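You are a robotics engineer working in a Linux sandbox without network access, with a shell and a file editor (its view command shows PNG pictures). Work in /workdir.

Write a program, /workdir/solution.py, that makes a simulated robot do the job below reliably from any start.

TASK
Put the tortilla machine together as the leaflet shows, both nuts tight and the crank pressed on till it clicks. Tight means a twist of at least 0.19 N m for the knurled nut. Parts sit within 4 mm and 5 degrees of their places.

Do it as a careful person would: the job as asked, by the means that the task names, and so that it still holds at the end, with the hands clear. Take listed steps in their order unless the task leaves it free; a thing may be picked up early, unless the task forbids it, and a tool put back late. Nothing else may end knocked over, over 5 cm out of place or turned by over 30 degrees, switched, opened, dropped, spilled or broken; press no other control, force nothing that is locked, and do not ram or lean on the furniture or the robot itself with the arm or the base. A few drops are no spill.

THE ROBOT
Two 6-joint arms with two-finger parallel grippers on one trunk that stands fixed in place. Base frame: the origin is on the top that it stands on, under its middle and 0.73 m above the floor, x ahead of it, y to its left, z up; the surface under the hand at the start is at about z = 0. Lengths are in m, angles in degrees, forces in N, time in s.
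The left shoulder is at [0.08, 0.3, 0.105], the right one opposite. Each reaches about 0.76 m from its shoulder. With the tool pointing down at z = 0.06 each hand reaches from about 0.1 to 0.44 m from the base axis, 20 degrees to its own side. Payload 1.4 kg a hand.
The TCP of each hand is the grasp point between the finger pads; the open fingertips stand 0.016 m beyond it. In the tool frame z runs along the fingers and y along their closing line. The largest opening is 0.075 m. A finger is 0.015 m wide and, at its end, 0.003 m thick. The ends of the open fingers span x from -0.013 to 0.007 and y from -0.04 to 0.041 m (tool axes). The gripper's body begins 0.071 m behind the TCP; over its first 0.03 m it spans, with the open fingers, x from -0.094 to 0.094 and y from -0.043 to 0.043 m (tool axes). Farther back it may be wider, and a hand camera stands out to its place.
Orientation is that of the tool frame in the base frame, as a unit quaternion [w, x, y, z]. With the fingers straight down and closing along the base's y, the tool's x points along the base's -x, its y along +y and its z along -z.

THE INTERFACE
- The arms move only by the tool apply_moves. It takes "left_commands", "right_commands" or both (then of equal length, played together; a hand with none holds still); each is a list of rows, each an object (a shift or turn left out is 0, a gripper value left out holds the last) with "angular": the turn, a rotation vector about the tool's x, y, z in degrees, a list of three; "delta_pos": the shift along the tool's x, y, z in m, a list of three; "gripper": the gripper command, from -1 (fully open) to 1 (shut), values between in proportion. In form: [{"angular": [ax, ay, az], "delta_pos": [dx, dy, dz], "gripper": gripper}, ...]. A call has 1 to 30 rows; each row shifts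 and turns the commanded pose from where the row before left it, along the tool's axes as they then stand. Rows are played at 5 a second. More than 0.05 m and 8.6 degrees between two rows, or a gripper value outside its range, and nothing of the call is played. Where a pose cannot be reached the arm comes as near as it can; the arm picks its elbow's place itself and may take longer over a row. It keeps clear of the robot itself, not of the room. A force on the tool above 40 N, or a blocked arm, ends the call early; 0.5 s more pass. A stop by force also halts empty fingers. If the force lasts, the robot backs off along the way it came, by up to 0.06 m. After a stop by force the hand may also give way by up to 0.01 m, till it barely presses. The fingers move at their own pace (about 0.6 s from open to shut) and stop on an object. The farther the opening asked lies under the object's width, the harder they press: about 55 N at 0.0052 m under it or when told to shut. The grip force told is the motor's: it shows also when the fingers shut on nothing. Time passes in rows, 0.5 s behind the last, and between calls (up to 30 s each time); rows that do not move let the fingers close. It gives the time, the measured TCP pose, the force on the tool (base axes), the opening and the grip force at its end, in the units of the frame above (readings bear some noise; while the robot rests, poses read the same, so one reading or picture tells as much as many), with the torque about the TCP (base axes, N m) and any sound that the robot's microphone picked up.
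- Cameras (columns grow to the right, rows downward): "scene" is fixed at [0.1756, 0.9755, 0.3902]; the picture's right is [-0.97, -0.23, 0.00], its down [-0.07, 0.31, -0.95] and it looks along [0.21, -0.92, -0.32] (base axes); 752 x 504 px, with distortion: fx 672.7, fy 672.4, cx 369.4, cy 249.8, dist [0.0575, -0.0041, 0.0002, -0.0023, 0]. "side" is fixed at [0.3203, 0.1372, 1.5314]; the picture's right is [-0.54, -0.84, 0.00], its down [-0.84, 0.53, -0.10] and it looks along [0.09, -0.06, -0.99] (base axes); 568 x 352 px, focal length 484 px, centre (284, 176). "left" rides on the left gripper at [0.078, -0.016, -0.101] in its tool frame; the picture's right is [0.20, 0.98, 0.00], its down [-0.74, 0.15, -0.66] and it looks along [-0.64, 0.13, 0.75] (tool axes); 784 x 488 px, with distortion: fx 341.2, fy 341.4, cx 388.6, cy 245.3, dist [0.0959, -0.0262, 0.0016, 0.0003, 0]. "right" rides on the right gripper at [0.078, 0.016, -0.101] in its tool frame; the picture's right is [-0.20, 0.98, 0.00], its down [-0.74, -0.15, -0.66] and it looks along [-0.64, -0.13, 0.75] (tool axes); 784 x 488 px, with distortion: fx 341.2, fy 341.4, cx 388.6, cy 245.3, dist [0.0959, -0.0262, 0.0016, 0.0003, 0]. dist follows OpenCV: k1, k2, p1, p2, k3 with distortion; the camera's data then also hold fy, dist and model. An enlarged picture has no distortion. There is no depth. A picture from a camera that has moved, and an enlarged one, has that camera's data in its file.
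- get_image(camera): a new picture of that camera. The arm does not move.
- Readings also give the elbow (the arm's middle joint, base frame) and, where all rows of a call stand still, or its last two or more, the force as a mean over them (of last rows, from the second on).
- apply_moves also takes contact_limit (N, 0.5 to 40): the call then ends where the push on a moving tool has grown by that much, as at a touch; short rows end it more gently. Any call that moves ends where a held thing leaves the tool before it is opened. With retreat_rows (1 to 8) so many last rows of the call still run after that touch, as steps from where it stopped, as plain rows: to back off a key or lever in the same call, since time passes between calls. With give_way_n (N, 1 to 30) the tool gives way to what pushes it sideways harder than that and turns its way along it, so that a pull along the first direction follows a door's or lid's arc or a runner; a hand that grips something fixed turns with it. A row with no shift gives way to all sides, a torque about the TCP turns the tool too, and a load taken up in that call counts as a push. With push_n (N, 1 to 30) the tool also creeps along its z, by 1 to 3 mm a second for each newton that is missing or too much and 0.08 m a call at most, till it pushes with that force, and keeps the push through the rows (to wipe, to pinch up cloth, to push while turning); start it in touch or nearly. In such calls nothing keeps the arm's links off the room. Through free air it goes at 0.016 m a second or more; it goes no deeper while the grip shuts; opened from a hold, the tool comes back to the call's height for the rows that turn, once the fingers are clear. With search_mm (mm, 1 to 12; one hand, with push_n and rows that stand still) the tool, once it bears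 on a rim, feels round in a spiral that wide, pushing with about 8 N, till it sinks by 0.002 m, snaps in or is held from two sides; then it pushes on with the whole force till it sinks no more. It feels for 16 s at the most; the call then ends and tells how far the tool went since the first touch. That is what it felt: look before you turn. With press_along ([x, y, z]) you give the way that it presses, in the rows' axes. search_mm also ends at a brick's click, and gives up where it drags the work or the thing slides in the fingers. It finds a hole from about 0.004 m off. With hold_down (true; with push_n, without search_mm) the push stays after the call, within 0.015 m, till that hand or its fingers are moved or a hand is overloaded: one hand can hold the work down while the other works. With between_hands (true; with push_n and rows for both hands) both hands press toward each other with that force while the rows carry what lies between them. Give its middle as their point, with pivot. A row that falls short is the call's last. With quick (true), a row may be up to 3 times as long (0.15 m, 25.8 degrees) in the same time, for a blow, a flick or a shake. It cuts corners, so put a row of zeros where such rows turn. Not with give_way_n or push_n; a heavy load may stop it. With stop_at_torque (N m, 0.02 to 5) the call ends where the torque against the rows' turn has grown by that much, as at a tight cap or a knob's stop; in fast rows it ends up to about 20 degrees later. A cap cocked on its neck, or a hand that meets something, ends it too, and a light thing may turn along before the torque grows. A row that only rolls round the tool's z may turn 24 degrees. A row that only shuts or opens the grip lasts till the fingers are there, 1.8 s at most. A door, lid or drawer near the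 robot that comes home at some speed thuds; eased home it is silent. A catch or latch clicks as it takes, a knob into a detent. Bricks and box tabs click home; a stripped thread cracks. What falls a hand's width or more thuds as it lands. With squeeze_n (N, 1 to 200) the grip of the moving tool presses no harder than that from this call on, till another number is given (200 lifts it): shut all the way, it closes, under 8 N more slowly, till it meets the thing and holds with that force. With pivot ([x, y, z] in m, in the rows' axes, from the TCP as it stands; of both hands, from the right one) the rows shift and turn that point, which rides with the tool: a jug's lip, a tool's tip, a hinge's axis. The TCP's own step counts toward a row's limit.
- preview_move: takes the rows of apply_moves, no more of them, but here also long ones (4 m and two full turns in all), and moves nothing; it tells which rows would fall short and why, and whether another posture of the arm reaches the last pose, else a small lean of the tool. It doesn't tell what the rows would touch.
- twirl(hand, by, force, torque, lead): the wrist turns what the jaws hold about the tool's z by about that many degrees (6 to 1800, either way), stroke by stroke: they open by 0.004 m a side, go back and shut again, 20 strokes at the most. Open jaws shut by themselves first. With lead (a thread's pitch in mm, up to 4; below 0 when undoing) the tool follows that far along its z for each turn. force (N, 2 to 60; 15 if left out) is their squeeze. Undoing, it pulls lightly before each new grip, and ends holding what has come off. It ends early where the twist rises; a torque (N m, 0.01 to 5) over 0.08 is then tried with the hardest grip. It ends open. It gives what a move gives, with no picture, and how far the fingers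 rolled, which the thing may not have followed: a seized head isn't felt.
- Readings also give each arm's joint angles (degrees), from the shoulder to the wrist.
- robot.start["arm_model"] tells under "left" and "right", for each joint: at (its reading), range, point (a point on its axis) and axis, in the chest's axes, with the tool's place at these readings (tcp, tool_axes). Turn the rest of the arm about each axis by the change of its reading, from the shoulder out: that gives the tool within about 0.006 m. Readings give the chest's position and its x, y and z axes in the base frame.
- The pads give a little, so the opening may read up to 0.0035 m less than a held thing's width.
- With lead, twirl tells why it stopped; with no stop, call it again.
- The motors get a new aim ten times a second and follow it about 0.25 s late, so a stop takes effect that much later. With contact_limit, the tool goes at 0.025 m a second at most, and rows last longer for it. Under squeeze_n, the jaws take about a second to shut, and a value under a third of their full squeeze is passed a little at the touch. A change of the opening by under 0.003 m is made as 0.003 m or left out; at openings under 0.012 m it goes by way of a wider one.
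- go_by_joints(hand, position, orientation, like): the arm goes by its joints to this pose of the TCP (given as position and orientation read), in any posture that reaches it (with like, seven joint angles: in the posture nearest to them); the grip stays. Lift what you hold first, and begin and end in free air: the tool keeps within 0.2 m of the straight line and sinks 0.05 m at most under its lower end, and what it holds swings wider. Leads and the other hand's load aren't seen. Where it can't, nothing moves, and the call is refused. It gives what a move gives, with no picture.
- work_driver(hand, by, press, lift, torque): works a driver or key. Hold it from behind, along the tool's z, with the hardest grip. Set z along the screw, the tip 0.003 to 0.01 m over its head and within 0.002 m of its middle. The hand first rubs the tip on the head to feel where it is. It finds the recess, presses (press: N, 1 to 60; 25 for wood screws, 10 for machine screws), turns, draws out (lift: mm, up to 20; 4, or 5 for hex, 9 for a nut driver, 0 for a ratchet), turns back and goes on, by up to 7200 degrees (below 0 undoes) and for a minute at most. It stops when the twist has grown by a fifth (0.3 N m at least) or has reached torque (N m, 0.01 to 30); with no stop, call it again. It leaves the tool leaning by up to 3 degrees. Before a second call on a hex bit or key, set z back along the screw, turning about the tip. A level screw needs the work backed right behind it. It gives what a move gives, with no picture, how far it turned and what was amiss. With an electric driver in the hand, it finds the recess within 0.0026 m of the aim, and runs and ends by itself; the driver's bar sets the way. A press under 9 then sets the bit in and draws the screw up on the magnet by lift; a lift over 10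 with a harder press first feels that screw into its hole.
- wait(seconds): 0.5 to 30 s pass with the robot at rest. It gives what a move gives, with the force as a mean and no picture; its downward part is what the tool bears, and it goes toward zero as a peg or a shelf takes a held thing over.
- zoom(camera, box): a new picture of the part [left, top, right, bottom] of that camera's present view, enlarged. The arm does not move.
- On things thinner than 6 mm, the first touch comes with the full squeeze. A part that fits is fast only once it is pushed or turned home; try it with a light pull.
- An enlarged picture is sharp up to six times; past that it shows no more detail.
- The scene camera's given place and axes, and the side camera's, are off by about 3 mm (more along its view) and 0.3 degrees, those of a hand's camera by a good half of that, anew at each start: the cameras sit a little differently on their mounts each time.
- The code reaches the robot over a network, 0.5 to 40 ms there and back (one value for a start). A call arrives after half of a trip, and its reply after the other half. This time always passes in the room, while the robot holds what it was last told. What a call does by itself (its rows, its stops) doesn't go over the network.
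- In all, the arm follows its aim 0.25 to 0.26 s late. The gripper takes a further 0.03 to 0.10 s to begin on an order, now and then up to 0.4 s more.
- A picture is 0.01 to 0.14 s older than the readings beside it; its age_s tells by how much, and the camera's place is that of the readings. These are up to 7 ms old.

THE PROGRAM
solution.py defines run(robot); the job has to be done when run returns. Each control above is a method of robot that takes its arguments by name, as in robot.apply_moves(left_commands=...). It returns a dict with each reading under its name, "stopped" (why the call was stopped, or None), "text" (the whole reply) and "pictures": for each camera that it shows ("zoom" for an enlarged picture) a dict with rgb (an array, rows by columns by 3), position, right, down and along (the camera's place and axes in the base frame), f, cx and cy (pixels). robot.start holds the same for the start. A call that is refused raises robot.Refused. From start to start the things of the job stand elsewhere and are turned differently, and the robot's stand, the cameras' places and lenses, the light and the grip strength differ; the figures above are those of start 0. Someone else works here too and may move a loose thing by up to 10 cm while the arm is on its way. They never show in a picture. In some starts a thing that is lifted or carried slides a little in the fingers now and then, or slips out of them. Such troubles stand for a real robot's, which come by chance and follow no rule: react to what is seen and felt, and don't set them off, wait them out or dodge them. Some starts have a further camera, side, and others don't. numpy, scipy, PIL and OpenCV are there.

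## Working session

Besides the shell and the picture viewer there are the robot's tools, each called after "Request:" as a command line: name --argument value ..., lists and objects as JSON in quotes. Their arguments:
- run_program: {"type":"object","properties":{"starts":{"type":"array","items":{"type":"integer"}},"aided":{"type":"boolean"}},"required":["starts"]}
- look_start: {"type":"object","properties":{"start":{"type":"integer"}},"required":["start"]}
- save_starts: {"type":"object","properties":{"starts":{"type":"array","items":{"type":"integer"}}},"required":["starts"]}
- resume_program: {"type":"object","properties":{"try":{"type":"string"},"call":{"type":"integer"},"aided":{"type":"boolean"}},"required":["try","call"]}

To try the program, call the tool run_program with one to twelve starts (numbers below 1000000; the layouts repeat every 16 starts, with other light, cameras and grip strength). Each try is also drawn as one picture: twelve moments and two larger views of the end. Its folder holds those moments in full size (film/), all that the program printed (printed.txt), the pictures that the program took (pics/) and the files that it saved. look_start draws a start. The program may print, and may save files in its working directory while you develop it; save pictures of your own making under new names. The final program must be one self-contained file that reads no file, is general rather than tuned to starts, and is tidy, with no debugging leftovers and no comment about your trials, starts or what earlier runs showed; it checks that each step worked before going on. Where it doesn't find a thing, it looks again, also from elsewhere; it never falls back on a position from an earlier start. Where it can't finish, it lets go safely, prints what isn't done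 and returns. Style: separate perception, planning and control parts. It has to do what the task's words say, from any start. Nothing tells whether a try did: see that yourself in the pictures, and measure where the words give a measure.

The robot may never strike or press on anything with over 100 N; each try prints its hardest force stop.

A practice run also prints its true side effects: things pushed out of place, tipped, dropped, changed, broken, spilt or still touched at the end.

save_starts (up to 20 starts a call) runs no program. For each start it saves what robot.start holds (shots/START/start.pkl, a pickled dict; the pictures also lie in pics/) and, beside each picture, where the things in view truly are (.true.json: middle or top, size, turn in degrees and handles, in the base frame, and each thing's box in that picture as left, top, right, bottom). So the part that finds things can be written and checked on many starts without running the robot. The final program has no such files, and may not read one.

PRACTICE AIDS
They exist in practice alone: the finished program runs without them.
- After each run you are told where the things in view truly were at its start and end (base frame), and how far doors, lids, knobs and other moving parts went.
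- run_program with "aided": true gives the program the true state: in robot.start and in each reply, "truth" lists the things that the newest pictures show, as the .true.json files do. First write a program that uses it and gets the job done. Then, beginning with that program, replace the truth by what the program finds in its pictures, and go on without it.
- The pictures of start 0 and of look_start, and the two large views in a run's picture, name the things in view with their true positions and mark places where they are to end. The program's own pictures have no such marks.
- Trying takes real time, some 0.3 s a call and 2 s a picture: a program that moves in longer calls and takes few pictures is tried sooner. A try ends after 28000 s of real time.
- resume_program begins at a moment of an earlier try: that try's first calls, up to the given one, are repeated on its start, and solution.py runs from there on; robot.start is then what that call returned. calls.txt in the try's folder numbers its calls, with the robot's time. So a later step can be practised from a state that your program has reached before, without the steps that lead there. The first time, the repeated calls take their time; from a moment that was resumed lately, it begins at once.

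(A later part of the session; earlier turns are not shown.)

```bash
cd /workdir && cat src/f_sight.py; cat src/b_models.py
```

```text
# =============================================================================
# Perception: finding things and keeping track of them
# =============================================================================

TABLE = ((0.08, 0.66), (-0.72, 0.72))
WALL = ((0.74, 0.9), (-0.7, 0.1), (-0.007, 0.01))
WANTED = {FRAME: 1, SLIDE: 1, BLUE: 1, HOPPER: 1, GUARD: 1, WHITE: 1, LID: 1, BAR: 2, NUT: 2, CRANK: 1}


@functools.lru_cache(maxsize=None)
def gripper_at(millimetres):
    return gripper_shape(millimetres * MM)


def in_level_axes(place, cov):
    """A covariance given in the base's axes, about the pose's origin, in the pose's own axes."""
    back = adjoint(pose(rotation=place[:3, :3].T))
    return back @ cov @ back.T


def first(entry):
    return entry[0]


def upright(place, height):
    return shift(*place[:2, 3], height) @ turn(z=heading(place))


def nearest_twin(kind, place, like):
    """Of the poses that look the same, the one nearest to another."""
    if kind.axis is not None:
        swing = np.cross(like[:3, kind.axis], place[:3, kind.axis])
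        angle = np.arctan2(np.linalg.norm(swing), like[:3, kind.axis] @ place[:3, kind.axis])
        return pose(place[:3, 3], turn(*np.degrees(angle) * unit(swing))[:3, :3] @ like[:3, :3])
    return min((place @ same for same in kind.same), key=lambda twin: gap(twin, like)[1])


class Sight:
    """Reads pictures into the world."""

    FAIR, GOOD, SURE, PROOF, PLAIN = 0.3, 0.4, 0.5, 0.12, 0.45
    WINDOW = spread(8, 8, 8, 4, 4, 4)

    def __init__(self, world, start):
        self.world, self.casts, self.stands, self.saw_machine = world, {hand: [] for hand in HANDS}, {}, False
        self.mirages, self.last_seen = [], {}
        for hand in HANDS:
            self.calibrate(hand, start["pictures"][hand])

    def view(self, hand, picture):
        return View(picture, np.median(self.casts[hand], axis=0) if self.casts[hand] else (1, 1, 1))

    def calibrate(self, hand, picture):
        """The empty fingers show how the camera sits on the hand, and its colour cast."""
        world, view = self.world, View(picture)
        tool, camera = world.tools[hand], world.cameras[hand]
        fingers = gripper_shape(tool.opening)
        found = match(view, fingers, world.between(camera, tool)[0], world.doubt(camera, tool) + World.FLOOR)
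        if found.merit > self.SURE and world.surprise(camera, tool, found) < 5:
            world.learn(camera, tool, found)
        place = world.between(camera, tool)[0]
        spots = fingers.spots[facing_spots(fingers, inverse(place)[:3, 3])]
        colours = view.rgb[view.cells(carry(place, spots[in_sight(view, fingers, place, spots, ())]))] + 1.0
        self.casts[hand].append(np.median(colours / colours.mean(axis=1, keepdims=True), axis=0))

    def hands_before(self, hand):
        back = inverse(self.world.cameras[hand].pose)
        margins = {hand: 0.7, other_hand(hand): 3 if self.world.load(other_hand(hand)) else 8}
        return [(gripper_at(round(tool.opening / MM)), back @ tool.pose, margins[name] * MM)
                for name, tool in self.world.tools.items()]

    def things_before(self, camera, but=None):
        return [(thing.kind.shape, inverse(camera) @ thing.pose, 0.3 * MM) for thing in self.world.things
                if thing is not but and thing.kind is not BOARD]

    def fit(self, hand, view, thing, slack=None, loose=None):
        """Matches a thing where it is expected; with slack, the thing or the loose body may have shifted that much."""
        world, camera = self.world, self.world.cameras[hand]
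        covers = self.hands_before(hand) + self.things_before(camera.pose, thing)
        doubt = world.doubt(camera, thing) + 4 * thing.kind.floor
        cov = np.linalg.inv(np.linalg.inv(doubt) + np.linalg.inv(self.WINDOW))
        lever = adjoint(inverse(world.between(loose or thing, thing)[0]))
        covs = [cov] if slack is None else [cov + share * lever @ slack @ lever.T for share in (0.15, 1)]
        return max((match(view, thing.kind.shape, world.between(camera, thing)[0], cov, covers, True) for cov in covs),
                   key=lambda found: found.evidence)

    def track(self, hand, view, thing, slack=None, loose=None):
        """Takes in where a picture shows a thing, if that is credible; the slack is used only where it pays."""
        world, camera = self.world, self.world.cameras[hand]
        found, least = self.fit(hand, view, thing), self.FAIR if thing.held else self.GOOD

        def likely(candidate):
            return candidate.credible(least) and world.surprise(camera, thing, candidate) < 5

        if slack is not None and found.length > 60:
            wide = self.fit(hand, view, thing, slack, loose)
            if wide.credible(least) and (wide.evidence > found.evidence + 25 or not likely(found)):
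                found = wide
                if world.surprise(camera, thing, found) > 2.5:
                    world.loosen(loose or thing, slack)
        if likely(found):
            world.learn(camera, thing, found)
            found.taken = True
            thing.doubtful &= found.merit < 0.6
        return found

    def anchor(self, hand, view, members):
        """Places a hand by that member of the machine which its picture shows best; returns it, or None."""
        tool = self.world.tools[hand]
        for slack, least in ((None, 0.6), (6 * Tool.REST, 0.5)):
            fits = [(self.fit(hand, view, thing, slack, tool), thing) for thing in members]
            evidence, thing = max(((found.evidence * (found.merit > least), thing) for found, thing in fits),
                                  key=first, default=(0, None))
            if evidence > 60 and self.track(hand, view, thing, slack, tool).taken:
                return thing
        return None

    def track_all(self, hand, view, sought=None, slack=None):
        """Tracks the things in view, the machine first; returns the match of the one sought."""
        back, near = inverse(self.world.cameras[hand].pose), []
        for thing in sorted(self.world.things, key=lambda thing: -thing.kind.shape.radius):
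            middle = carry(back @ thing.pose, thing.kind.shape.centre)
            if thing is not sought and (thing.kind is FRAME or middle[2] > 0
                                        and np.linalg.norm(middle) < (0.5 if sought is None else 0.3)):
                near.append(thing)
        members = [thing for thing in near if FRAME in (thing.kind, thing.parent and thing.parent.kind)]
        anchor = self.anchor(hand, view, members)
        self.saw_machine, found = anchor is not None, sought and self.track(hand, view, sought, slack)
        for thing in near:
            if thing is not anchor:
                self.track(hand, view, thing)
        return found

    def register(self, shots):
        """Places the cameras of earlier pictures by the things known so far."""
        world = self.world
        now = {hand: forward(hand, tool.q) for hand, tool in world.tools.items()}
        for shot in nearest_first(shots, carry(world.all(FRAME)[0].pose, FRAME.shape.centre)):
            world.follow(shot.hand, shot.read)
            self.track_all(shot.hand, shot.view)
            shot.camera, shot.doubt = world.cameras[shot.hand].pose, world.doubt(None, world.cameras[shot.hand])
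        for hand, read in now.items():
            world.follow(hand, read)

    def discover(self, shots, kind, rests, area=TABLE, proof=PROOF):
        """Searches pictures for one more thing of a kind, and believes it if they agree on it."""
        guesses = []
        for shot in shots:
            shot.covers = shot.hands + self.things_before(shot.camera)
            free = shot.view.free_of([cover[:2] for cover in shot.covers])
            guesses += [guess for rest in rests for guess in scan(shot.view, shot.camera, kind, rest, area, free)]
        guesses = [(score, place) for score, place in guesses if not self.taken(kind, place)]
        votes = [score + sum(s ** 3 for s, other in guesses if alike(kind, place, other, 1.6))
                 for score, place in guesses]
        chosen = []
        for k in np.argsort(votes)[::-1]:
            if len(chosen) < 3 + len(rests) and not any(alike(kind, guesses[k][1], other) for other in chosen):
                chosen.append(guesses[k][1])
        if not chosen:
            return None
        evidence, place, cov = self.refine(shots, kind, chosen)
        if evidence < proof or self.taken(kind, place):
            return None
        if kind is FRAME:
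            return self.world.add(kind, upright(place, 0), spread(30, 30, 0.1, 0.05, 0.05, 10))
        thing = self.add(kind, place, 2 * cov + in_level_axes(place, spread(2.5, 2.5, 1, 0.2, 0.2, 1)))
        thing.doubtful = evidence < self.PLAIN
        return thing

    def refine(self, shots, kind, guesses):
        """The best of the guesses, also turned about, laid flat or back in its stand, as verify gives it."""
        def judge(guess, tilt, bonus=1.0):
            evidence, place, cov = verify(shots, kind, guess, tilt)
            height = self.hover(kind, place)
            weight = bonus - 0.5 * ramp(abs(height), 2.5 * MM, 6 * MM) - 0.4 * ramp(height, -6 * MM, -12 * MM)
            return evidence * weight, place, cov

        free = 0.3 if kind is FRAME or kind in STORED.values() else max(5, np.degrees(3.5 * MM / kind.shape.radius))
        grounded = [shift(z=-self.hover(kind, guess)) @ guess for guess in guesses
                    if self.hover(kind, guess) and free > 1]
        best = max([judge(guess, free) for guess in guesses] + [judge(guess, 0.7) for guess in grounded], key=first)
        if len(kind.same) == 1:
            reverse = best[1] @ (at(z=20) @ turn(x=180) if kind is NUT else turn(*180 * best[1][2, :3]))
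            best = max(best, judge(reverse, free), key=first)
        if free > 1 and abs(best[1][2, 2]) > 0.7:
            spot = shift(*carry(best[1], kind.shape.centre)[:2]) @ turn(z=heading(best[1]))
            flats = [at(z=level) @ spot @ rest for level in (0, BOARD_TOP)
                     for rest in kind.rests if abs(rest[2, 2]) > 0.999]
            best = max(best, *(judge(flat, 0.7, 1.1) for flat in flats), key=first)
        if self.stand(kind) is not None:
            best = max(best, verify(shots, kind, self.stand(kind).pose, 0.7), key=first)
        return best

    def hover(self, kind, place):
        """How high a part at that place would be above the boards and the table, once the boards are known."""
        corners, boards = carry(place, kind.shape.corners), self.world.all(BOARD)
        over = [np.all(np.abs(carry(inverse(board.pose), corners)) < BOARD.shape.half_size + EZ, axis=1)
                for board in boards]
        return np.min(corners[:, 2] - BOARD_TOP * MM * np.any(over, axis=0)) if len(boards) == 2 else 0.0

    def add(self, kind, place, cov):
        """A new thing, as uncertain as the frame and by that much more."""
        frame = self.world.all(FRAME)[0]
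        thing = self.world.add(kind, inverse(frame.pose) @ place, cov, frame)
        self.world.attach(thing, None)
        return thing

    def discover_boards(self, shots):
        """Finds the boards in a plan of the table that shows where the pictures saw wood."""
        step, (xs, ys) = 2.5 * MM, TABLE
        grid = np.stack(np.meshgrid(np.arange(*xs, step), np.arange(*ys, step), [BOARD_TOP * MM]), axis=-1)[:, :, 0]
        votes = []
        for shot in shots:
            shot.covers = shot.hands + self.things_before(shot.camera)
            seen = carry(inverse(shot.camera), grid)
            cells = shot.view.cells(seen)
            shown = shot.view.free_of([cover[:2] for cover in shot.covers])[cells] & (seen[..., 2] > 0.05)
            votes.append(shown * (2 * shot.view.tones(["wood"], cells)[0] - 1) / np.sum(seen ** 2, axis=-1))
        plan = np.tanh(np.sum(votes, axis=0) / 10).astype(np.float32)
        half = int(BOARD.shape.radius / step) + 1
        outline = BOARD.shape.corners[[0, 2, 6, 4]]
        masks = [cv2.fillConvexPoly(np.zeros((2 * half + 1,) * 2, np.float32),
                                    np.round(carry(turn(z=yaw), outline)[:, :2] / step + half).astype(np.int32), 1)
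                 for yaw in range(0, 180, 3)]
        scores = np.array([cv2.filter2D(plan, -1, mask / mask.sum(), borderType=cv2.BORDER_CONSTANT) for mask in masks])
        for _ in range(5):
            k, row, column = np.unravel_index(scores.argmax(), scores.shape)
            place = shift(*grid[row, column, :2]) @ turn(z=3 * k)
            evidence = verify(shots, BOARD, place, 0.3)[0]
            if evidence > self.PROOF:
                self.add(BOARD, place, spread(2.5, 2.5, 0.1, 0.05, 0.05, 1.5))
            if len(self.world.all(BOARD)) == 2:
                break
            scores[:, np.linalg.norm(grid - grid[row, column], axis=-1) < (0.25 if evidence > self.PROOF else 0.1)] = -1

    def discover_rack(self, shots):
        """Finds the towel rack on the wall behind the table by its rods and dark knobs, in pictures that look level."""
        self.register(shots)
        grid = np.stack(np.meshgrid(*(np.arange(*ends, 0.007) for ends in WALL)), axis=-1).reshape(-1, 3)
        knobs = np.array([solid.corners.mean(axis=0) for solid in RACK.shape.solids if solid.tone == "black"])
        samples, scores = np.tile(sketch(RACK.shape, 160, 15, 90)[0], (len(grid), 1)), 0.0
        for shot in shots:
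            view, back = shot.view, inverse(shot.camera)
            free, shifts = view.free_of([cover[:2] for cover in shot.hands]), grid @ back[:3, :3].T
            dark = cv2.blur(cv2.dilate(view.tones(["black"])[0], np.ones((5, 5))), (7, 7))
            rods = edge_fit(view, np.where(free, view.edge_map(9), np.nan), RACK.shape, back, samples, shifts)
            ends = seen_mean(np.where(free, dark, np.nan)[view.cells(carry(back, knobs) + shifts[:, None])])
            scores += rods * (1 + ends)
        evidence, place, _ = max((verify(shots, RACK, pose(grid[k]), 0.3) for k in np.argsort(-scores)[:4]), key=first)
        if scores.max() > 0.65 * len(shots) and evidence > -0.1:
            self.world.rack = upright(place, 0)

    def discover_stored(self, shots, kind):
        """Finds a part that stands in its holder, and notes the holder too."""
        thing = self.discover(shots, STORED[kind], STORED[kind].rests)
        if thing is not None:
            thing.kind = kind
            thing.place = upright(thing.place, thing.place[2, 3])
            self.stands[kind] = self.world.add(STANDS[kind], np.eye(4), World.FLOOR, thing)
        return thing

    def stand(self, kind):
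        """The cradle or holder in which that kind of part was found, or None."""
        return self.stands[kind] if self.stands.get(kind) in self.world.things else None

    def missing(self):
        return [kind for kind, count in WANTED.items() for _ in range(count - len(self.world.all(kind)))]

    def discover_missing(self, shots, area=TABLE, proof=PROOF):
        """Searches the pictures for all that is not yet known, the plainest things first."""
        for kind in self.missing():
            if kind is not FRAME and not self.world.all(FRAME):
                return
            thing = self.discover_stored(shots, kind) if kind in STANDS and self.stand(kind) is None else None
            for rests in [kind.rests] if self.world.all(BOARD) else (kind.rests[:1], kind.rests[1:]):
                if thing is None and rests:
                    thing = self.discover(shots, kind, rests, area, proof)
            if thing is not None and kind in (FRAME, HOPPER) and area is TABLE:
                self.register(shots)
        if not self.world.all(BOARD):
            self.discover_boards(shots)
        self.register(shots)

    def forget(self, thing):
        """Gives up a thing; one that was never plain to see may have been a mirage."""
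        if thing.doubtful:
            self.mirages.append((thing.kind, thing.pose))
        if not thing.doubtful or thing.kind not in self.last_seen:
            self.last_seen[thing.kind] = thing.pose[:3, 3]
        self.world.forget(thing)

    def taken(self, kind, place):
        """Whether a known thing, or a mirage, already fills that place."""
        middle = carry(place, kind.shape.centre)
        return (any(np.linalg.norm(carry(thing.pose, thing.kind.shape.centre) - middle)
                    < 0.35 * min(kind.shape.radius, thing.kind.shape.radius) + 4 * MM
                    for thing in self.world.things if thing.kind in WANTED)
                or any(seeming is kind and alike(kind, place, where) for seeming, where in self.mirages))


class Shot:
    """A picture kept for searching, with the camera's place and the hands that block it."""

    def __init__(self, sight, hand, view):
        world = sight.world
        self.hand, self.view, self.read = hand, view, forward(hand, world.tools[hand].q)
        self.camera, self.doubt = world.cameras[hand].pose, world.doubt(None, world.cameras[hand])
        self.hands = self.covers = sight.hands_before(hand)


def nearest_first(shots, point):
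    """The pictures in the order of how near and how central they show a point."""
    offsets = [carry(inverse(shot.camera), point) for shot in shots]
    return [shots[k] for k in np.argsort([np.linalg.norm(offset) + np.hypot(*offset[:2]) for offset in offsets])]


def verify(shots, kind, place, tilt):
    """Refines a guess picture by picture; returns the evidence for it, its pose and covariance."""
    cov, evidence = in_level_axes(place, spread(7, 7, 1 if tilt < 1 else 5, tilt, tilt, max(tilt, 7))), 0.0
    for shot in nearest_first(shots, carry(place, kind.shape.centre))[:7]:
        back = inverse(shot.camera)
        lever = adjoint(inverse(place) @ shot.camera)
        blur = lever @ shot.doubt @ lever.T + World.FLOOR
        found = match(shot.view, kind.shape, back @ place, cov + blur, shot.covers)
        whole = 7 * kind.shape.radius * shot.view.focus[0] / 0.3
        evidence += (found.merit - 0.45) * ramp(found.length, 0.1 * whole, 0.7 * whole)
        if found.merit > 0.4:
            soften = np.linalg.inv(np.eye(6) + found.knowledge @ blur)
            pull = soften @ (found.knowledge @ to_twist(inverse(back @ place) @ found.place) + found.pull)
            cov = np.linalg.inv(np.linalg.inv(cov) + soften @ found.knowledge)
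            place = place @ from_twist(cov @ pull)
    return evidence, place, (cov + cov.T) / 2


# =============================================================================
# Models: the parts (in millimetres) and how the leaflet puts them together
# =============================================================================
# The machine's axes: origin on the table midway between the side walls, x from the
# open front to the back stop, y along the rollers toward the gears, z up.

SIDES = (-1, 1)
WALL_Y, WALL_TOP, SLOT_X, AXLE_Z = 68.1, 105.0, 23.55, 79.8
BAR_TOP, STUD_TOP, BOARD_TOP = 112.8, 123.0, 8.0


def span(side, a, b):
    return sorted((side * a, side * b))


def chamfered(xs, ys, z0, z1, cut, length, *tone):
    """A block whose end at z1 is cut back by cut over the given length."""
    inner = [(low + cut, high - cut) for low, high in (xs, ys)]
    return tapered([(xs, ys, z0), (xs, ys, z1 - np.sign(z1 - z0) * length), (*inner, z1)], *tone)


def frame_shape():
    solids = [box((-74.8, 74.8), (-79.7, 104.3), (0, 11.8), "red"),
              box((58.7, 66.5), (-62.1, 62.1), (11.8, 25.2), "red")]
    for side in SIDES:
        wall = span(side, WALL_Y - 6, WALL_Y + 6)
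        solids.append(box((-50, 50), wall, (11.8, 74.8), "red"))
        solids += [chamfered(xs, wall, 74.8, WALL_TOP, 0.85, 3.2, "red")
                   for xs in ((-50, -29.35), (-17.8, 17.8), (29.35, 50))]
        solids.append(turned(2, [(WALL_TOP, 2.9), (STUD_TOP - 1, 2.9), (STUD_TOP, 2.1)],
                             centre=(0, side * WALL_Y), sides=16))
        solids.append(box(span(side, 53.9, 60.1), (86.6, 103.5), (11.8, 49.7), "red"))
        solids += [box(span(side, 46.1, 53.9), ys, (11.8, 49.7), "red") for ys in ((86.6, 92.5), (97.7, 103.5))]
    return Shape(solids)


def roller_shape(tone, shaft_end):
    return Shape([turned(1, [(-60, 21.5), (-58.5, 23), (58.5, 23), (60, 21.5)], tone, sides=32),
                  turned(1, [(shaft_end, 4.2), (shaft_end + 1, 4.95), (78, 4.95)], sides=16),
                  turned(1, [(78, 23.2), (85.5, 23.2)], "brass", sides=20)], spacing=2 * MM)


def cradle_shape():
    ends = [span(side, 63, 72.8) for side in SIDES]
    return Shape([box((-11.9, 11.9), ys, (-27, -5), "wood") for ys in ends]
                 + [box(span(side, 5.7, 11.9), ys, (-5, 3.6), "wood") for ys in ends for side in SIDES])


def bar_shape():
    feet = [chamfered(span(side, 18.55, 28.45), (-5.65, 5.65), 18.9, 0, 0.7, 1.7, "brass") for side in SIDES]
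    return Shape([box((-50, 50), (-9, 9), (18.9, 26.7), "steel")] + feet,
                 [(2, (x, 0), 4.0, z, facing) for x in (-40, 0, 40) for z, facing in ((26.7, 1), (18.9, -1))],
                 spacing=1.5 * MM)


def nut_shape():
    return Shape([turned(2, [(4.9, 12.4), (15, 12.4)], "brass", sides=32),
                  turned(2, [(0, 7.05), (4.9, 7.05)], "brass")],
                 [(2, (0, 0), 3.3, 15, 1), (2, (0, 0), 3.3, 0, -1)], spacing=1.2 * MM)


def guard_shape():
    return Shape([box((-53, 53), (-2, 2), (0, 98.6), "yellow"), box((-44.1, 44.1), (-10, -2), (95.1, 98.6), "yellow")],
                 spacing=2 * MM)


def holder_shape():
    return Shape([box((-34.8, 34.8), span(side, 2.5, 10.6), (0, 24), "wood") for side in SIDES])


def hopper_shape():
    solids = []
    for side in SIDES:
        end, length = span(side, 48.05, 51.05), (-48.05, 48.05)
        solids += [box(span(side, 33.9, 36.9), length, (28, 52), "steel"), box((-36.9, 36.9), end, (28, 52), "steel"),
                   box((-39.8, 39.8), end, (11.1, 28), "steel"),
                   tapered([((-26, 26), end, 11.1), ((-20, 20), end, 2.1)], "steel"),
                   tapered([(span(side, 33.9, 36.9), length, 28), (span(side, 17, 20), length, 2.1)], "steel"),
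                   box(span(side, 35, 45), (-74, 74), (8, 11.1), "steel")]
        solids += [turned(2, [(0, 1.8), (1.5, 3), (8, 3)], centre=(side * 40, y), sides=16) for y in (-WALL_Y, WALL_Y)]
    return Shape(solids, spacing=2 * MM)


def lid_shape():
    return Shape([box((-38, 38), (-52, 52), (7.8, 12), "brown"),
                  chamfered((-33, 33), (-47.3, 47.3), 7.8, 0, 1.5, 1.5, "brown"),
                  turned(2, [(12, 9.85), (24, 9.85)], "brown"),
                  turned(2, [(24, 9.85), (28.3, 12.7), (33.2, 12.3), (34, 11)], "brown")], spacing=2 * MM)


def slide_shape():
    return Shape([box((-62, 62), (-60.5, 60.5), (0, 4), "white"), box((59, 62), (-57.5, 57.5), (4, 10.4), "white"),
                  chamfered((-61.8, -56), (-19.2, 19.2), 4, 29.5, 1, 1, "black")]
                 + [box((-62, 62), span(side, 57.5, 60.5), (4, 10.4), "white") for side in SIDES], spacing=2 * MM)


def crank_shape():
    """Origin in the mouth of the bore, the arm along x."""
    return Shape([turned(1, [(-26, 10.05), (0, 10.05)], "steel"), box((0, 54), (-25.2, -20.4), (-5.7, 5.7), "steel"),
                  turned(1, [(-26.4, 7), (-20.4, 7)], "brown", centre=(52.2, 0)),
                  turned(1, [(-66, 9), (-65, 10), (-29.4, 10), (-26.4, 7)], "brown", centre=(52.2, 0))],
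                 [(1, (0, 0), 5.45, 0, 1)], spacing=1.5 * MM)


def rack_shape():
    """The towel rack on the wall behind the table: four arms, two with cloths; origin under its hinge."""
    solids = []
    for z, bearing, cloth in ((250, 140, 55), (280, 175, None), (310, 215, 105), (340, 106, None)):
        arm = [turned(0, [(15, 5.5), (355, 5.5)], "steel", centre=(0, z), sides=12),
               turned(0, [(354, 5), (360, 9), (366, 9), (372, 4)], "black", centre=(0, z), sides=12)]
        if cloth:
            arm.append(tapered([((80, 315), (-9, 9), z + 9), ((70, 325), (-28, 28), cloth)], outline=False))
        solids += [Solid(carry(turn(z=bearing), part.corners / MM), part.tone, part.outline) for part in arm]
    return Shape(solids, spacing=4 * MM)


def gripper_shape(opening):
    """The fingers and the slide behind them, in the tool's axes."""
    layers = (((-6, 5.8), (0, 2.95), 15.5), ((-27, 7.3), (0, 6.55), -12.1),
              ((-44.3, 7.2), (1.6, 14.6), -31.6), ((-62, 7.5), (2.3, 21.4), -48.5))
    solids = [box((-90, 10), (-44, 44), (-78, -52), outline=False)]
    for side in SIDES:
        half = opening / MM / 2
        placed = [(xs, span(side, half + a, half + b), z) for xs, (a, b), z in layers]
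        solids += [tapered(placed[k:k + 2], "black") for k in range(3)]
        solids.append(box((-90, 9.5), span(side, half + 1.3, half + 22.4), (-71, -48.5), outline=False))
    return Shape(solids, spacing=1.5 * MM)


def at(x=0.0, y=0.0, z=0.0):
    return shift(x * MM, y * MM, z * MM)


class Kind:
    """A kind of part: its shape, the turns that leave it the same, the ways it can lie, and its weight (N)."""

    def __init__(self, name, shape, same=(), lies=(), axis=None, weight=0.0):
        self.name, self.shape, self.axis, self.weight = name, shape, axis, weight
        self.same = [np.eye(4), *same]
        self.rests = [self.resting(way) for way in (np.eye(4), *lies)]
        levers = np.sqrt(np.sum(shape.half_size ** 2) - shape.half_size ** 2)
        about = adjoint(pose(shape.centre))
        self.floor = about @ spread(0.15, 0.15, 0.15, *np.degrees(0.3 * MM / levers)) @ about.T

    def resting(self, way):
        """The pose of the part turned that way, its middle over the origin, on the plane z = 0."""
        middle = carry(way, self.shape.centre)
        return shift(-middle[0], -middle[1], -carry(way, self.shape.corners)[:, 2].min()) @ way


HALF_TURN = [turn(z=180)]
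FRAME = Kind("frame", frame_shape())
BOARD = Kind("board", Shape([box((-125, 125), (-150, 150), (0, BOARD_TOP), "wood")], spacing=5 * MM), HALF_TURN)
RACK = Kind("towel rack", rack_shape())
CRADLE = Kind("cradle", cradle_shape())
HOLDER = Kind("holder", holder_shape())
WHITE = Kind("white roller", roller_shape("white", -99.5), axis=1, weight=3.0)
BLUE = Kind("blue roller", roller_shape("blue", -77.5), axis=1, weight=3.0)
BAR = Kind("bearing bar", bar_shape(), HALF_TURN, [turn(x=80), turn(x=180)], weight=0.6)
NUT = Kind("nut", nut_shape(), lies=[turn(x=25), turn(x=50), turn(x=85), turn(x=180)], axis=2, weight=0.4)
GUARD = Kind("gear guard", guard_shape(), lies=[turn(x=-90), turn(x=85)], weight=0.6)
HOPPER = Kind("hopper", hopper_shape(), HALF_TURN, [turn(y=79), turn(x=180)], weight=1.8)
LID = Kind("lid", lid_shape(), HALF_TURN, [turn(y=139)], weight=0.4)
SLIDE = Kind("slide", slide_shape(), weight=0.9)
CRANK = Kind("crank", crank_shape(), lies=[turn(x=180)], weight=0.6)

STANDS = {WHITE: CRADLE, BLUE: CRADLE, GUARD: HOLDER}
STORED = {kind: Kind(kind.name, Shape(kind.shape.solids + stand.shape.solids)) for kind, stand in STANDS.items()}
```

```bash
cd /workdir && ls runs | tail -12; for s in 800 801 802 804; do echo == $s; grep -h PROBE runs/035_start$s*/log.txt | cut -c1-150; done; grep -h -A3 "STOP" runs/035_start800*/log.txt | head -30 | cut -c1-220
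```

```text
034_start125
034_start126
035_start125
035_start800
035_start801
035_start802
035_start803
035_start804
035_start805
035_start811
035_start815
rp
== 800
[244 465s] PROBE start right (-93.0, 0.12)
[249 474s] PROBE 0.19 True hand turned 14.4 tz 0.02 0.03 nut (-93.0, 0.12) (-93.0, 0.12)
[254 482s] PROBE 0.25 True hand turned 14.3 tz -0.04 -0.02 nut (-93.0, 0.12) (-93.0, 0.12)
[259 491s] PROBE 0.32 True hand turned 14.6 tz -0.07 0.01 nut (-93.0, 0.12) (-93.0, 0.12)
[336 670s] PROBE start left (-156.0, 0.12)
[341 678s] PROBE 0.19 True hand turned 10.7 tz -0.03 0.01 nut (-156.0, 0.12) (-156.0, 0.12)
[346 685s] PROBE 0.25 True hand turned 11.5 tz 0.0 -0.05 nut (-156.0, 0.12) (-156.0, 0.12)
[351 692s] PROBE 0.32 True hand turned 11.9 tz -0.05 -0.05 nut (-156.0, 0.12) (-156.0, 0.12)
== 801
[258 470s] PROBE start right (-90.0, 0.12)
[263 476s] PROBE 0.19 True hand turned 4.3 tz -0.02 -0.09 nut (-90.0, 0.12) (-90.0, 0.12)
[268 482s] PROBE 0.25 True hand turned 5.1 tz -0.02 -0.08 nut (-90.0, 0.12) (-90.0, 0.12)
[273 488s] PROBE 0.32 True hand turned 5.7 tz -0.08 -0.02 nut (-90.0, 0.12) (-91.0, 0.12)
[411 798s] PROBE start left (105.0, 0.12)
[416 803s] PROBE 0.19 True hand turned 0.4 tz -0.01 0.02 nut (105.0, 0.12) (105.0, 0.12)
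[421 807s] PROBE 0.25 True hand turned 0.1 tz -0.02 0.05 nut (105.0, 0.12) (104.0, 0.12)
[426 812s] PROBE 0.32 True hand turned 0.4 tz 0.05 -0.06 nut (104.0, 0.12) (104.0, 0.12)
== 802
[251 476s] PROBE start left (-21.0, 0.12)
[256 480s] PROBE 0.19 True hand turned 0.2 tz 0.11 0.06 nut (-21.0, 0.12) (-21.0, 0.12)
[261 484s] PROBE 0.25 True hand turned 0.6 tz 0.07 0.05 nut (-21.0, 0.12) (-21.0, 0.12)
[266 489s] PROBE 0.32 True hand turned 0.2 tz 0.06 0.09 nut (-21.0, 0.12) (-21.0, 0.12)
[345 674s] PROBE start left (-106.0, 0.121)
[350 678s] PROBE 0.19 True hand turned 0.4 tz 0.03 0.0 nut (-106.0, 0.121) (-106.0, 0.121)
[355 689s] PROBE 0.25 True hand turned 20.7 tz 0.01 -0.04 nut (-106.0, 0.121) (-108.0, 0.121)
[360 703s] PROBE 0.32 True hand turned 25.5 tz -0.03 0.01 nut (-108.0, 0.12) (-112.0, 0.12)
== 804
[237 433s] PROBE start right (155.0, 0.12)
[242 441s] PROBE 0.19 True hand turned 13.9 tz -0.01 -0.03 nut (155.0, 0.12) (154.0, 0.12)
[247 450s] PROBE 0.25 True hand turned 13.2 tz -0.06 -0.04 nut (154.0, 0.12) (154.0, 0.12)
[252 458s] PROBE 0.32 True hand turned 14.1 tz -0.02 -0.05 nut (154.0, 0.12) (154.0, 0.12)
[342 682s] PROBE start left (60.0, 0.12)
[347 690s] PROBE 0.19 True hand turned 13.7 tz -0.02 -0.08 nut (60.0, 0.12) (59.0, 0.12)
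[352 698s] PROBE 0.25 True hand turned 12.4 tz -0.01 -0.04 nut (59.0, 0.12) (59.0, 0.12)
[357 706s] PROBE 0.32 True hand turned 13.3 tz -0.03 -0.05 nut (59.0, 0.12) (59.0, 0.12)
[232 444s] STOP apply_moves stopped in row 4 (right hand): the torque grew by the amount asked; the commanded pose is now the measured one
[232 444s] KEY stopped in row 4 (right hand) the torque grew by the amount asked; the commanded pose is now the measured one
[232 444s]  stroke 15 [-2.2, -1.9, 0.4] [-0.04, 0.13, -0.25] 22.3 lag (0.0 0.0 0.0|0.0 0.0 0.0)
[233 446s]  stroke 7 [-0.4, 0.3, 1.1] [0.02, 0.04, 0.0] 32.1 lag (-1.4 -0.7 -2.5|-0.2 -0.3 -0.8)
[234 448s] STOP apply_moves stopped in row 4 (right hand): the torque grew by the amount asked; the commanded pose is now the measured one
[234 448s] KEY stopped in row 4 (right hand) the torque grew by the amount asked; the commanded pose is now the measured one
[234 448s]  stroke 15 [-0.1, -0.6, 0.0] [-0.04, 0.17, -0.09] 22.1 lag (0.0 0.0 0.0|0.0 0.0 0.0)
[237 451s]  look r bearing bar merit 0.85  moved (-0.0 0.3 0.1|0.0 0.0 -0.1) at (-1.1 -69.0 86.7|-0.8 -0.5 -179.3) s(0.2 0.3 0.2|0.3 0.1 0.4) fram 0.65/1596
--
[248 474s] STOP apply_moves stopped in row 17 (right hand): the torque grew by the amount asked; the commanded pose is now the measured one
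[248 474s] KEY stopped in row 17 (right hand) the torque grew by the amount asked; the commanded pose is now the measured one
[249 474s] PROBE 0.19 True hand turned 14.4 tz 0.02 0.03 nut (-93.0, 0.12) (-93.0, 0.12)
[250 476s]  stroke 7 [0.7, 1.0, 1.1] [-0.03, -0.04, 0.01] 32.1 lag (-0.7 -0.7 -3.6|0.2 -0.0 0.2)
--
[253 482s] STOP apply_moves stopped in row 17 (right hand): the torque grew by the amount asked; the commanded pose is now the measured one
[253 482s] KEY stopped in row 17 (right hand) the torque grew by the amount asked; the commanded pose is now the measured one
[254 482s] PROBE 0.25 True hand turned 14.3 tz -0.04 -0.02 nut (-93.0, 0.12) (-93.0, 0.12)
[255 484s]  stroke 7 [0.7, 0.9, 0.3] [0.0, -0.01, -0.03] 32.1 lag (0.3 -0.5 -1.1|0.0 0.2 0.1)
--
[258 491s] STOP apply_moves stopped in row 18 (right hand): the torque grew by the amount asked; the commanded pose is now the measured one
[258 491s] KEY stopped in row 18 (right hand) the torque grew by the amount asked; the commanded pose is now the measured one
[259 491s] PROBE 0.32 True hand turned 14.6 tz -0.07 0.01 nut (-93.0, 0.12) (-93.0, 0.12)
[260 493s]  stroke 7 [0.8, 0.1, 0.0] [-0.01, 0.04, -0.03] 32.1 lag (0.3 -0.7 -2.5|0.2 -0.2 0.2)
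--
[324 651s] STOP apply_moves stopped in row 3 (left hand): the torque grew by the amount asked; the commanded pose is now the measured one
[324 651s] KEY stopped in row 3 (left hand) the torque grew by the amount asked; the commanded pose is now the measured one
[324 651s]  stroke 16 [0.0, 0.7, -1.4] [0.05, 0.05, 0.02] 22.4 lag (0.0 0.0 0.0|0.0 0.0 0.0)
[325 653s]  stroke 7 [1.5, -0.8, 1.4] [0.02, 0.02, 0.02] 32.5 lag (0.9 -0.4 -0.1|-0.1 0.1 0.3)
[326 655s] STOP apply_moves stopped in row 3 (left hand): the torque grew by the amount asked; the commanded pose is now the measured one
[326 655s] KEY stopped in row 3 (left hand) the torque grew by the amount asked; the commanded pose is now the measured one
```

```bash
cd /workdir && ls runs | grep -E "^03[0-5]" | tr '\n' ' '; echo; for d in runs/035_* runs/033_* runs/032_*; do echo "== $d"; grep -h -E "DONE bearing|screwed|misfit|straighten|FAILED hopper|DONE hopper" $d/log.txt | sed -e 's/^\[[0-9]* [0-9]*s\] //' | cut -c1-130; done 2>/dev/null | head -190
```

```text
030_start100 030_start101 030_start102 030_start103 030_start104 030_start105 030_start106 030_start107 030_start108 031_start1603 031_start3208 031_start4812 032_start1603 032_start3205 032_start4809 032_start4814 032_start6413 033_start109 033_start110 033_start111 033_start112 033_start113 033_start114 033_start115 033_start116 033_start117 034_start118 034_start119 034_start120 034_start121 034_start122 034_start123 034_start124 034_start125 034_start126 035_start125 035_start800 035_start801 035_start802 035_start803 035_start804 035_start805 035_start811 035_start815 
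== runs/035_start125
DONE bearing bar (-0.3 -68.2 86.5|1.7 -0.2 0.1)
DONE bearing bar (-1.2 68.9 88.1|0.7 1.0 0.2)
screwed ['(-0.7 -69.3 86.9|-0.5 0.2 0.2)', '(0.2 68.4 86.5|-0.7 0.3 0.2)']
 misfit 0.40
screwed ['(-0.7 -69.1 86.8|-0.4 0.2 -0.0)', '(0.6 68.5 86.6|-0.0 0.1 -0.1)']
 misfit 0.89
straighten from (0.5 68.5 86.7|0.0 0.1 -0.1) to -0.7
straightened (0.6 68.1 86.1|0.0 0.0 0.3)
screwed ['(-0.8 -69.0 86.5|-0.2 0.3 -0.2)', '(0.5 68.3 86.4|0.1 -0.0 0.7)']
 misfit 1.17
straighten from (0.4 68.3 86.5|0.1 0.0 0.7) to -1.5
straightened (0.6 67.7 86.1|-0.0 0.0 0.8)
screwed ['(-0.9 -68.9 86.3|-0.1 0.3 -0.2)', '(0.6 67.8 86.3|-0.1 0.0 1.1)']
 misfit 1.29
FAILED hopper 
FAILED hopper 
screwed ['(-0.9 -69.2 86.4|-0.2 0.3 0.0)', '(0.3 68.6 85.9|-0.5 -0.1 1.3)']
 misfit 0.32
screwed ['(-0.8 -69.0 86.3|-0.2 0.3 -0.1)', '(0.5 68.4 85.9|-0.5 -0.1 1.0)']
 misfit 1.58
straighten from (0.5 68.5 85.9|-0.5 -0.1 0.9) to -0.7
straightened (0.5 68.5 85.9|-0.5 -0.1 0.9)
screwed ['(-0.8 -69.0 86.3|-0.2 0.2 -0.2)', '(0.6 68.4 86.0|-0.4 -0.1 1.0)']
 misfit 1.60
straighten from (0.6 68.6 85.9|-0.5 -0.1 1.0) to -1.5
straightened (0.6 68.6 85.9|-0.5 -0.1 1.0)
screwed ['(-0.8 -69.0 86.2|-0.2 0.2 -0.2)', '(0.5 68.4 86.1|-0.4 -0.1 1.0)']
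 misfit 1.53
FAILED hopper 
FAILED hopper 
screwed ['(-0.8 -69.2 86.4|-0.2 0.2 0.1)', '(0.6 68.7 85.8|-0.3 -0.0 0.9)']
 misfit 0.36
screwed ['(-0.8 -69.1 86.3|-0.2 0.2 -0.1)', '(0.5 68.4 85.8|-0.4 -0.0 0.9)']
 misfit 1.54
straighten from (0.5 68.6 85.8|-0.4 -0.0 1.0) to -0.7
straightened (0.5 68.6 85.8|-0.4 -0.0 1.0)
screwed ['(-0.8 -69.0 86.3|-0.2 0.2 -0.1)', '(0.6 68.4 85.9|-0.4 0.0 1.0)']
 misfit 1.57
straighten from (0.6 68.5 85.9|-0.4 0.0 1.0) to -1.5
straightened (0.6 68.5 85.9|-0.4 0.0 1.0)
screwed ['(-0.8 -69.0 86.3|-0.2 0.2 -0.2)', '(0.5 68.4 86.0|-0.3 0.0 1.0)']
 misfit 1.55
FAILED hopper 
== runs/035_start800
DONE bearing bar (-1.7 -68.5 87.1|-0.5 3.2 -179.7)
DONE bearing bar (-0.7 68.0 87.3|0.2 0.2 -0.3)
screwed ['(-1.1 -69.1 86.7|-0.4 0.4 0.1)', '(-0.0 67.9 86.6|-0.2 0.2 -0.4)']
 misfit 0.33
screwed ['(-0.9 -69.0 86.7|-0.4 0.4 0.1)', '(0.2 68.0 86.7|0.0 0.0 -0.4)']
 misfit 0.61
DONE hopper (0.3 -1.1 105.1|0.1 -0.4 -0.4)
== runs/035_start801
DONE bearing bar (-0.9 -66.6 86.9|2.2 0.3 0.7)
DONE bearing bar (-1.0 68.1 87.7|0.7 0.2 0.2)
screwed ['(-0.8 -67.4 87.0|-0.7 0.1 -0.8)', '(0.1 67.6 85.8|-1.2 -0.0 0.3)']
 misfit 0.48
screwed ['(-0.7 -66.9 86.7|-0.0 0.1 -0.8)', '(0.2 67.7 86.4|-1.1 -0.1 0.1)']
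 misfit 0.86
straighten from (0.2 67.8 86.5|-1.0 -0.0 0.0) to 0.7
straightened (0.3 69.3 86.1|-0.0 0.0 0.2)
screwed ['(-0.7 -66.9 86.6|0.0 0.2 -0.8)', '(0.3 68.7 86.4|-0.2 -0.0 -0.4)']
 misfit 0.53
DONE hopper (0.5 1.3 105.3|0.1 -0.2 -0.3)
== runs/035_start802
DONE bearing bar (-0.3 -68.5 86.5|0.0 0.2 -0.3)
DONE bearing bar (-1.0 68.2 88.1|-0.6 0.6 0.2)
screwed ['(-0.0 -68.7 86.7|-0.4 0.1 -0.6)', '(0.3 67.8 86.7|-0.9 0.3 0.3)']
 misfit 0.47
screwed ['(0.1 -68.8 86.5|-0.2 0.1 -0.5)', '(0.2 68.1 86.7|-0.5 0.0 0.0)']
 misfit 0.66
DONE hopper (-0.1 -0.7 105.3|-0.9 -0.1 179.9)
== runs/035_start803
DONE bearing bar (-1.6 -68.1 87.2|1.8 1.0 0.8)
DONE bearing bar (-0.6 68.4 87.4|-0.4 -0.4 -179.8)
screwed ['(-0.6 -69.1 86.8|-0.3 0.1 0.3)', '(0.2 68.9 86.6|0.5 0.2 0.1)']
 misfit 0.36
screwed ['(-0.6 -68.9 86.5|-0.1 0.1 0.1)', '(0.2 68.9 86.7|0.3 0.2 0.1)']
 misfit 0.95
straighten from (0.2 68.9 86.8|0.3 0.2 0.1) to -0.7
straightened (0.5 68.4 86.1|-0.1 0.0 0.8)
screwed ['(-0.6 -68.9 86.4|-0.0 0.1 0.2)', '(0.3 68.5 86.5|0.1 0.0 0.5)']
 misfit 1.07
straighten from (0.3 68.5 86.6|0.1 0.0 0.5) to -1.5
straightened (0.6 67.0 86.2|-0.0 0.0 1.0)
screwed ['(-0.6 -68.8 86.3|0.0 0.1 0.2)', '(0.3 67.2 86.5|0.1 0.0 1.1)']
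 misfit 0.98
DONE hopper (0.7 -0.7 105.4|-0.1 -1.1 -0.0)
== runs/035_start804
DONE bearing bar (0.1 -69.3 86.1|-0.5 -0.0 0.1)
DONE bearing bar (-0.8 68.2 87.6|1.5 0.5 0.1)
screwed ['(-0.4 -69.3 86.5|-0.2 0.1 0.1)', '(0.6 68.1 86.4|1.2 0.1 0.3)']
 misfit 0.37
screwed ['(-0.3 -68.9 86.4|0.2 -0.0 0.0)', '(0.7 67.6 86.8|0.1 -0.2 -0.2)']
 misfit 0.44
DONE hopper (0.3 -1.0 106.1|0.2 0.3 -0.2)
== runs/035_start805
DONE bearing bar (-0.8 -68.3 86.7|0.9 0.1 0.1)
DONE bearing bar (-0.4 69.2 87.0|1.0 -0.1 0.3)
screwed ['(-0.9 -69.4 87.0|-0.8 0.1 0.4)', '(0.5 69.1 86.1|0.9 -0.2 -0.1)']
 misfit 0.57
screwed ['(-0.8 -69.1 86.7|-0.4 0.1 0.2)', '(0.4 68.7 86.4|0.2 -0.1 -0.0)']
 misfit 0.96
straighten from (0.4 68.7 86.5|0.2 -0.1 -0.0) to -0.7
straightened (0.3 69.2 86.1|-0.0 0.0 0.4)
screwed ['(-0.8 -69.1 86.6|-0.4 0.2 0.2)', '(-0.0 68.9 86.4|0.0 -0.1 0.0)']
 misfit 1.04
straighten from (0.0 68.9 86.5|0.0 -0.1 -0.0) to -1.5
straightened (0.2 67.1 86.2|0.0 0.0 0.7)
screwed ['(-0.8 -69.1 86.4|-0.3 0.2 0.2)', '(0.3 67.4 86.4|0.0 -0.1 1.2)']
 misfit 1.06
DONE hopper (-0.4 -0.1 105.4|-0.0 -0.1 179.9)
== runs/035_start811
DONE bearing bar (-1.1 -67.4 86.3|-0.2 2.4 -179.4)
DONE bearing bar (-0.3 68.2 86.5|0.2 -0.3 -0.2)
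screwed ['(-0.4 -68.5 86.3|-0.6 -0.2 0.2)', '(-0.4 68.2 86.3|-0.1 -0.1 -0.2)']
 misfit 0.39
screwed ['(-0.4 -68.3 86.2|-0.1 -0.2 0.2)', '(-0.3 68.1 86.6|-0.2 -0.1 -0.1)']
 misfit 0.29
DONE hopper (-0.6 0.0 105.2|-0.3 0.1 179.9)
== runs/035_start815
DONE bearing bar (0.2 -68.8 86.3|0.5 -0.4 -179.9)
DONE bearing bar (-1.4 68.4 87.3|-0.5 1.8 -179.7)
screwed ['(-0.5 -69.3 86.9|-0.4 0.1 -0.1)', '(0.0 68.4 86.1|1.3 -0.3 -0.1)']
 misfit 0.26
screwed ['(-0.6 -69.3 86.8|-0.4 0.1 -0.2)', '(-0.2 68.1 86.5|0.5 -0.2 -0.1)']
 misfit 0.42
DONE hopper (-0.6 -0.3 105.0|-0.1 -0.0 0.0)
== runs/033_start109
DONE bearing bar (-0.1 -68.9 86.3|0.5 -0.1 -0.4)
DONE bearing bar (-0.4 68.7 87.3|1.4 0.1 0.4)
screwed ['(-0.4 -69.3 86.8|-0.8 0.2 -0.4)', '(0.1 68.1 86.4|-0.1 0.5 0.3)']
 misfit 0.25
screwed ['(-0.4 -69.1 86.7|-0.7 0.2 -0.5)', '(0.2 68.0 86.7|0.2 0.2 0.1)']
 misfit 0.50
DONE hopper (-0.6 0.7 103.8|0.0 -0.5 179.8)
== runs/033_start110
DONE bearing bar (0.7 -68.6 86.0|-1.2 -0.3 0.1)
DONE bearing bar (-1.0 68.8 87.6|1.6 0.7 0.1)
screwed ['(0.4 -68.4 86.5|-0.3 0.1 -0.1)', '(0.5 68.5 86.3|0.8 0.2 0.5)']
 misfit 0.26
screwed ['(0.5 -68.4 86.5|-0.3 0.1 -0.2)', '(0.5 68.1 86.5|0.3 0.1 -0.0)']
 misfit 0.11
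DONE hopper (0.9 0.8 105.1|0.2 0.2 -179.9)
== runs/033_start111
DONE bearing bar (0.2 -68.3 85.9|0.3 0.2 -0.1)
DONE bearing bar (-1.5 69.6 87.2|-0.5 3.3 -179.9)
screwed ['(0.1 -68.7 86.7|-0.7 0.3 -0.1)', '(-0.3 68.9 86.4|0.5 -0.1 -0.2)']
 misfit 0.29
screwed ['(0.0 -68.2 86.4|-0.3 0.2 -0.3)', '(-0.5 68.7 86.5|-0.2 -0.1 -0.2)']
 misfit 0.68
DONE hopper (0.9 0.9 105.1|0.1 -0.1 0.4)
== runs/033_start112
DONE bearing bar (-1.1 -67.6 86.7|0.6 -2.7 179.8)
DONE bearing bar (-2.3 69.3 88.2|3.3 0.8 0.4)
screwed ['(-0.4 -68.6 86.9|-0.5 0.2 -0.2)', '(-0.6 68.2 86.3|0.1 -0.0 0.5)']
 misfit 0.19
screwed ['(-0.3 -68.2 86.7|-0.3 0.3 -0.3)', '(-0.6 68.1 86.5|-0.1 -0.0 0.2)']
 misfit 0.35
DONE hopper (0.5 0.2 105.3|0.1 -0.4 -0.1)
== runs/033_start113
DONE bearing bar (0.2 -68.3 86.2|-0.2 0.0 -0.6)
DONE bearing bar (-0.6 69.4 87.4|1.4 0.2 0.4)
screwed ['(0.3 -68.7 86.9|-0.5 0.0 -0.6)', '(0.4 69.4 85.7|0.7 -0.1 -0.1)']
 misfit 0.57
screwed ['(0.3 -68.2 86.5|-0.2 0.0 -0.6)', '(0.2 69.0 86.3|0.1 -0.1 0.1)']
 misfit 0.87
straighten from (0.2 69.1 86.3|0.1 -0.1 0.1) to -0.1
straightened (0.3 68.5 86.2|-0.0 0.0 0.8)
screwed ['(0.3 -68.2 86.3|-0.1 0.1 -0.6)', '(0.3 68.6 86.4|0.0 0.0 0.4)']
 misfit 0.69
straighten from (0.3 68.6 86.4|0.1 0.0 0.4) to -0.7
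straightened (0.5 68.4 86.1|-0.1 0.0 0.6)
screwed ['(0.3 -68.2 86.2|0.0 0.1 -0.6)', '(0.3 68.6 86.4|0.1 -0.0 0.7)']
 misfit 0.78
DONE hopper (-0.1 0.6 104.8|0.2 0.0 0.3)
== runs/033_start114
DONE bearing bar (-1.8 -69.3 87.6|0.3 1.2 0.1)
DONE bearing bar (-0.2 67.6 87.4|0.8 0.8 0.1)
screwed ['(-0.3 -69.3 86.6|-0.0 0.1 -0.3)', '(0.5 67.1 86.7|-0.1 0.1 -0.0)']
 misfit 0.34
screwed ['(-0.3 -69.2 86.4|-0.0 0.1 -0.4)', '(0.3 66.8 86.8|-0.5 0.1 -0.2)']
 misfit 0.08
DONE hopper (0.6 -0.5 105.6|-0.9 -0.3 179.9)
== runs/033_start115
DONE bearing bar (-0.7 -68.2 86.1|-0.1 0.7 -179.7)
DONE bearing bar (-0.2 69.4 87.4|1.4 0.1 -0.4)
screwed ['(-0.7 -68.6 86.7|-0.3 -0.1 0.1)', '(0.5 68.9 86.7|0.0 -0.2 -0.6)']
 misfit 0.30
screwed ['(-0.7 -68.5 86.5|-0.2 -0.1 0.1)', '(0.4 68.9 86.6|0.0 -0.0 -0.4)']
```

```bash
cd /workdir && ls runs/033_start109 runs/035_start805; cat ev.sh; head -c 1500 runs/033_start109/printed.txt
```

```text
runs/033_start109:
calls.txt
film
film.png
log.txt
moves.pkl
ov
pics
printed.txt
solution.py
st

runs/035_start805:
calls.txt
film
film.png
log.txt
moves.pkl
ov
pics
printed.txt
solution.py
st
#!/bin/bash
# ev.sh runprefix : notable events per start
for d in runs/$1*; do [ -f $d/log.txt ] || continue; echo "== $d"; grep -E "PRINT|NOT TAKEN|wiggle F|straightened|look again|search |STOP.*(force|left the|blocked)|UNDONE|Traceback|Error|free spot" $d/log.txt | sed 's/ merit / m/; s/ moved.*//; s/ [0-9]*s\]/]/; s/; the commanded.*//' | cut -c1-90 | uniq | tr '\n' ';'; echo; done
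slide: the slide is not yet at its stop
```

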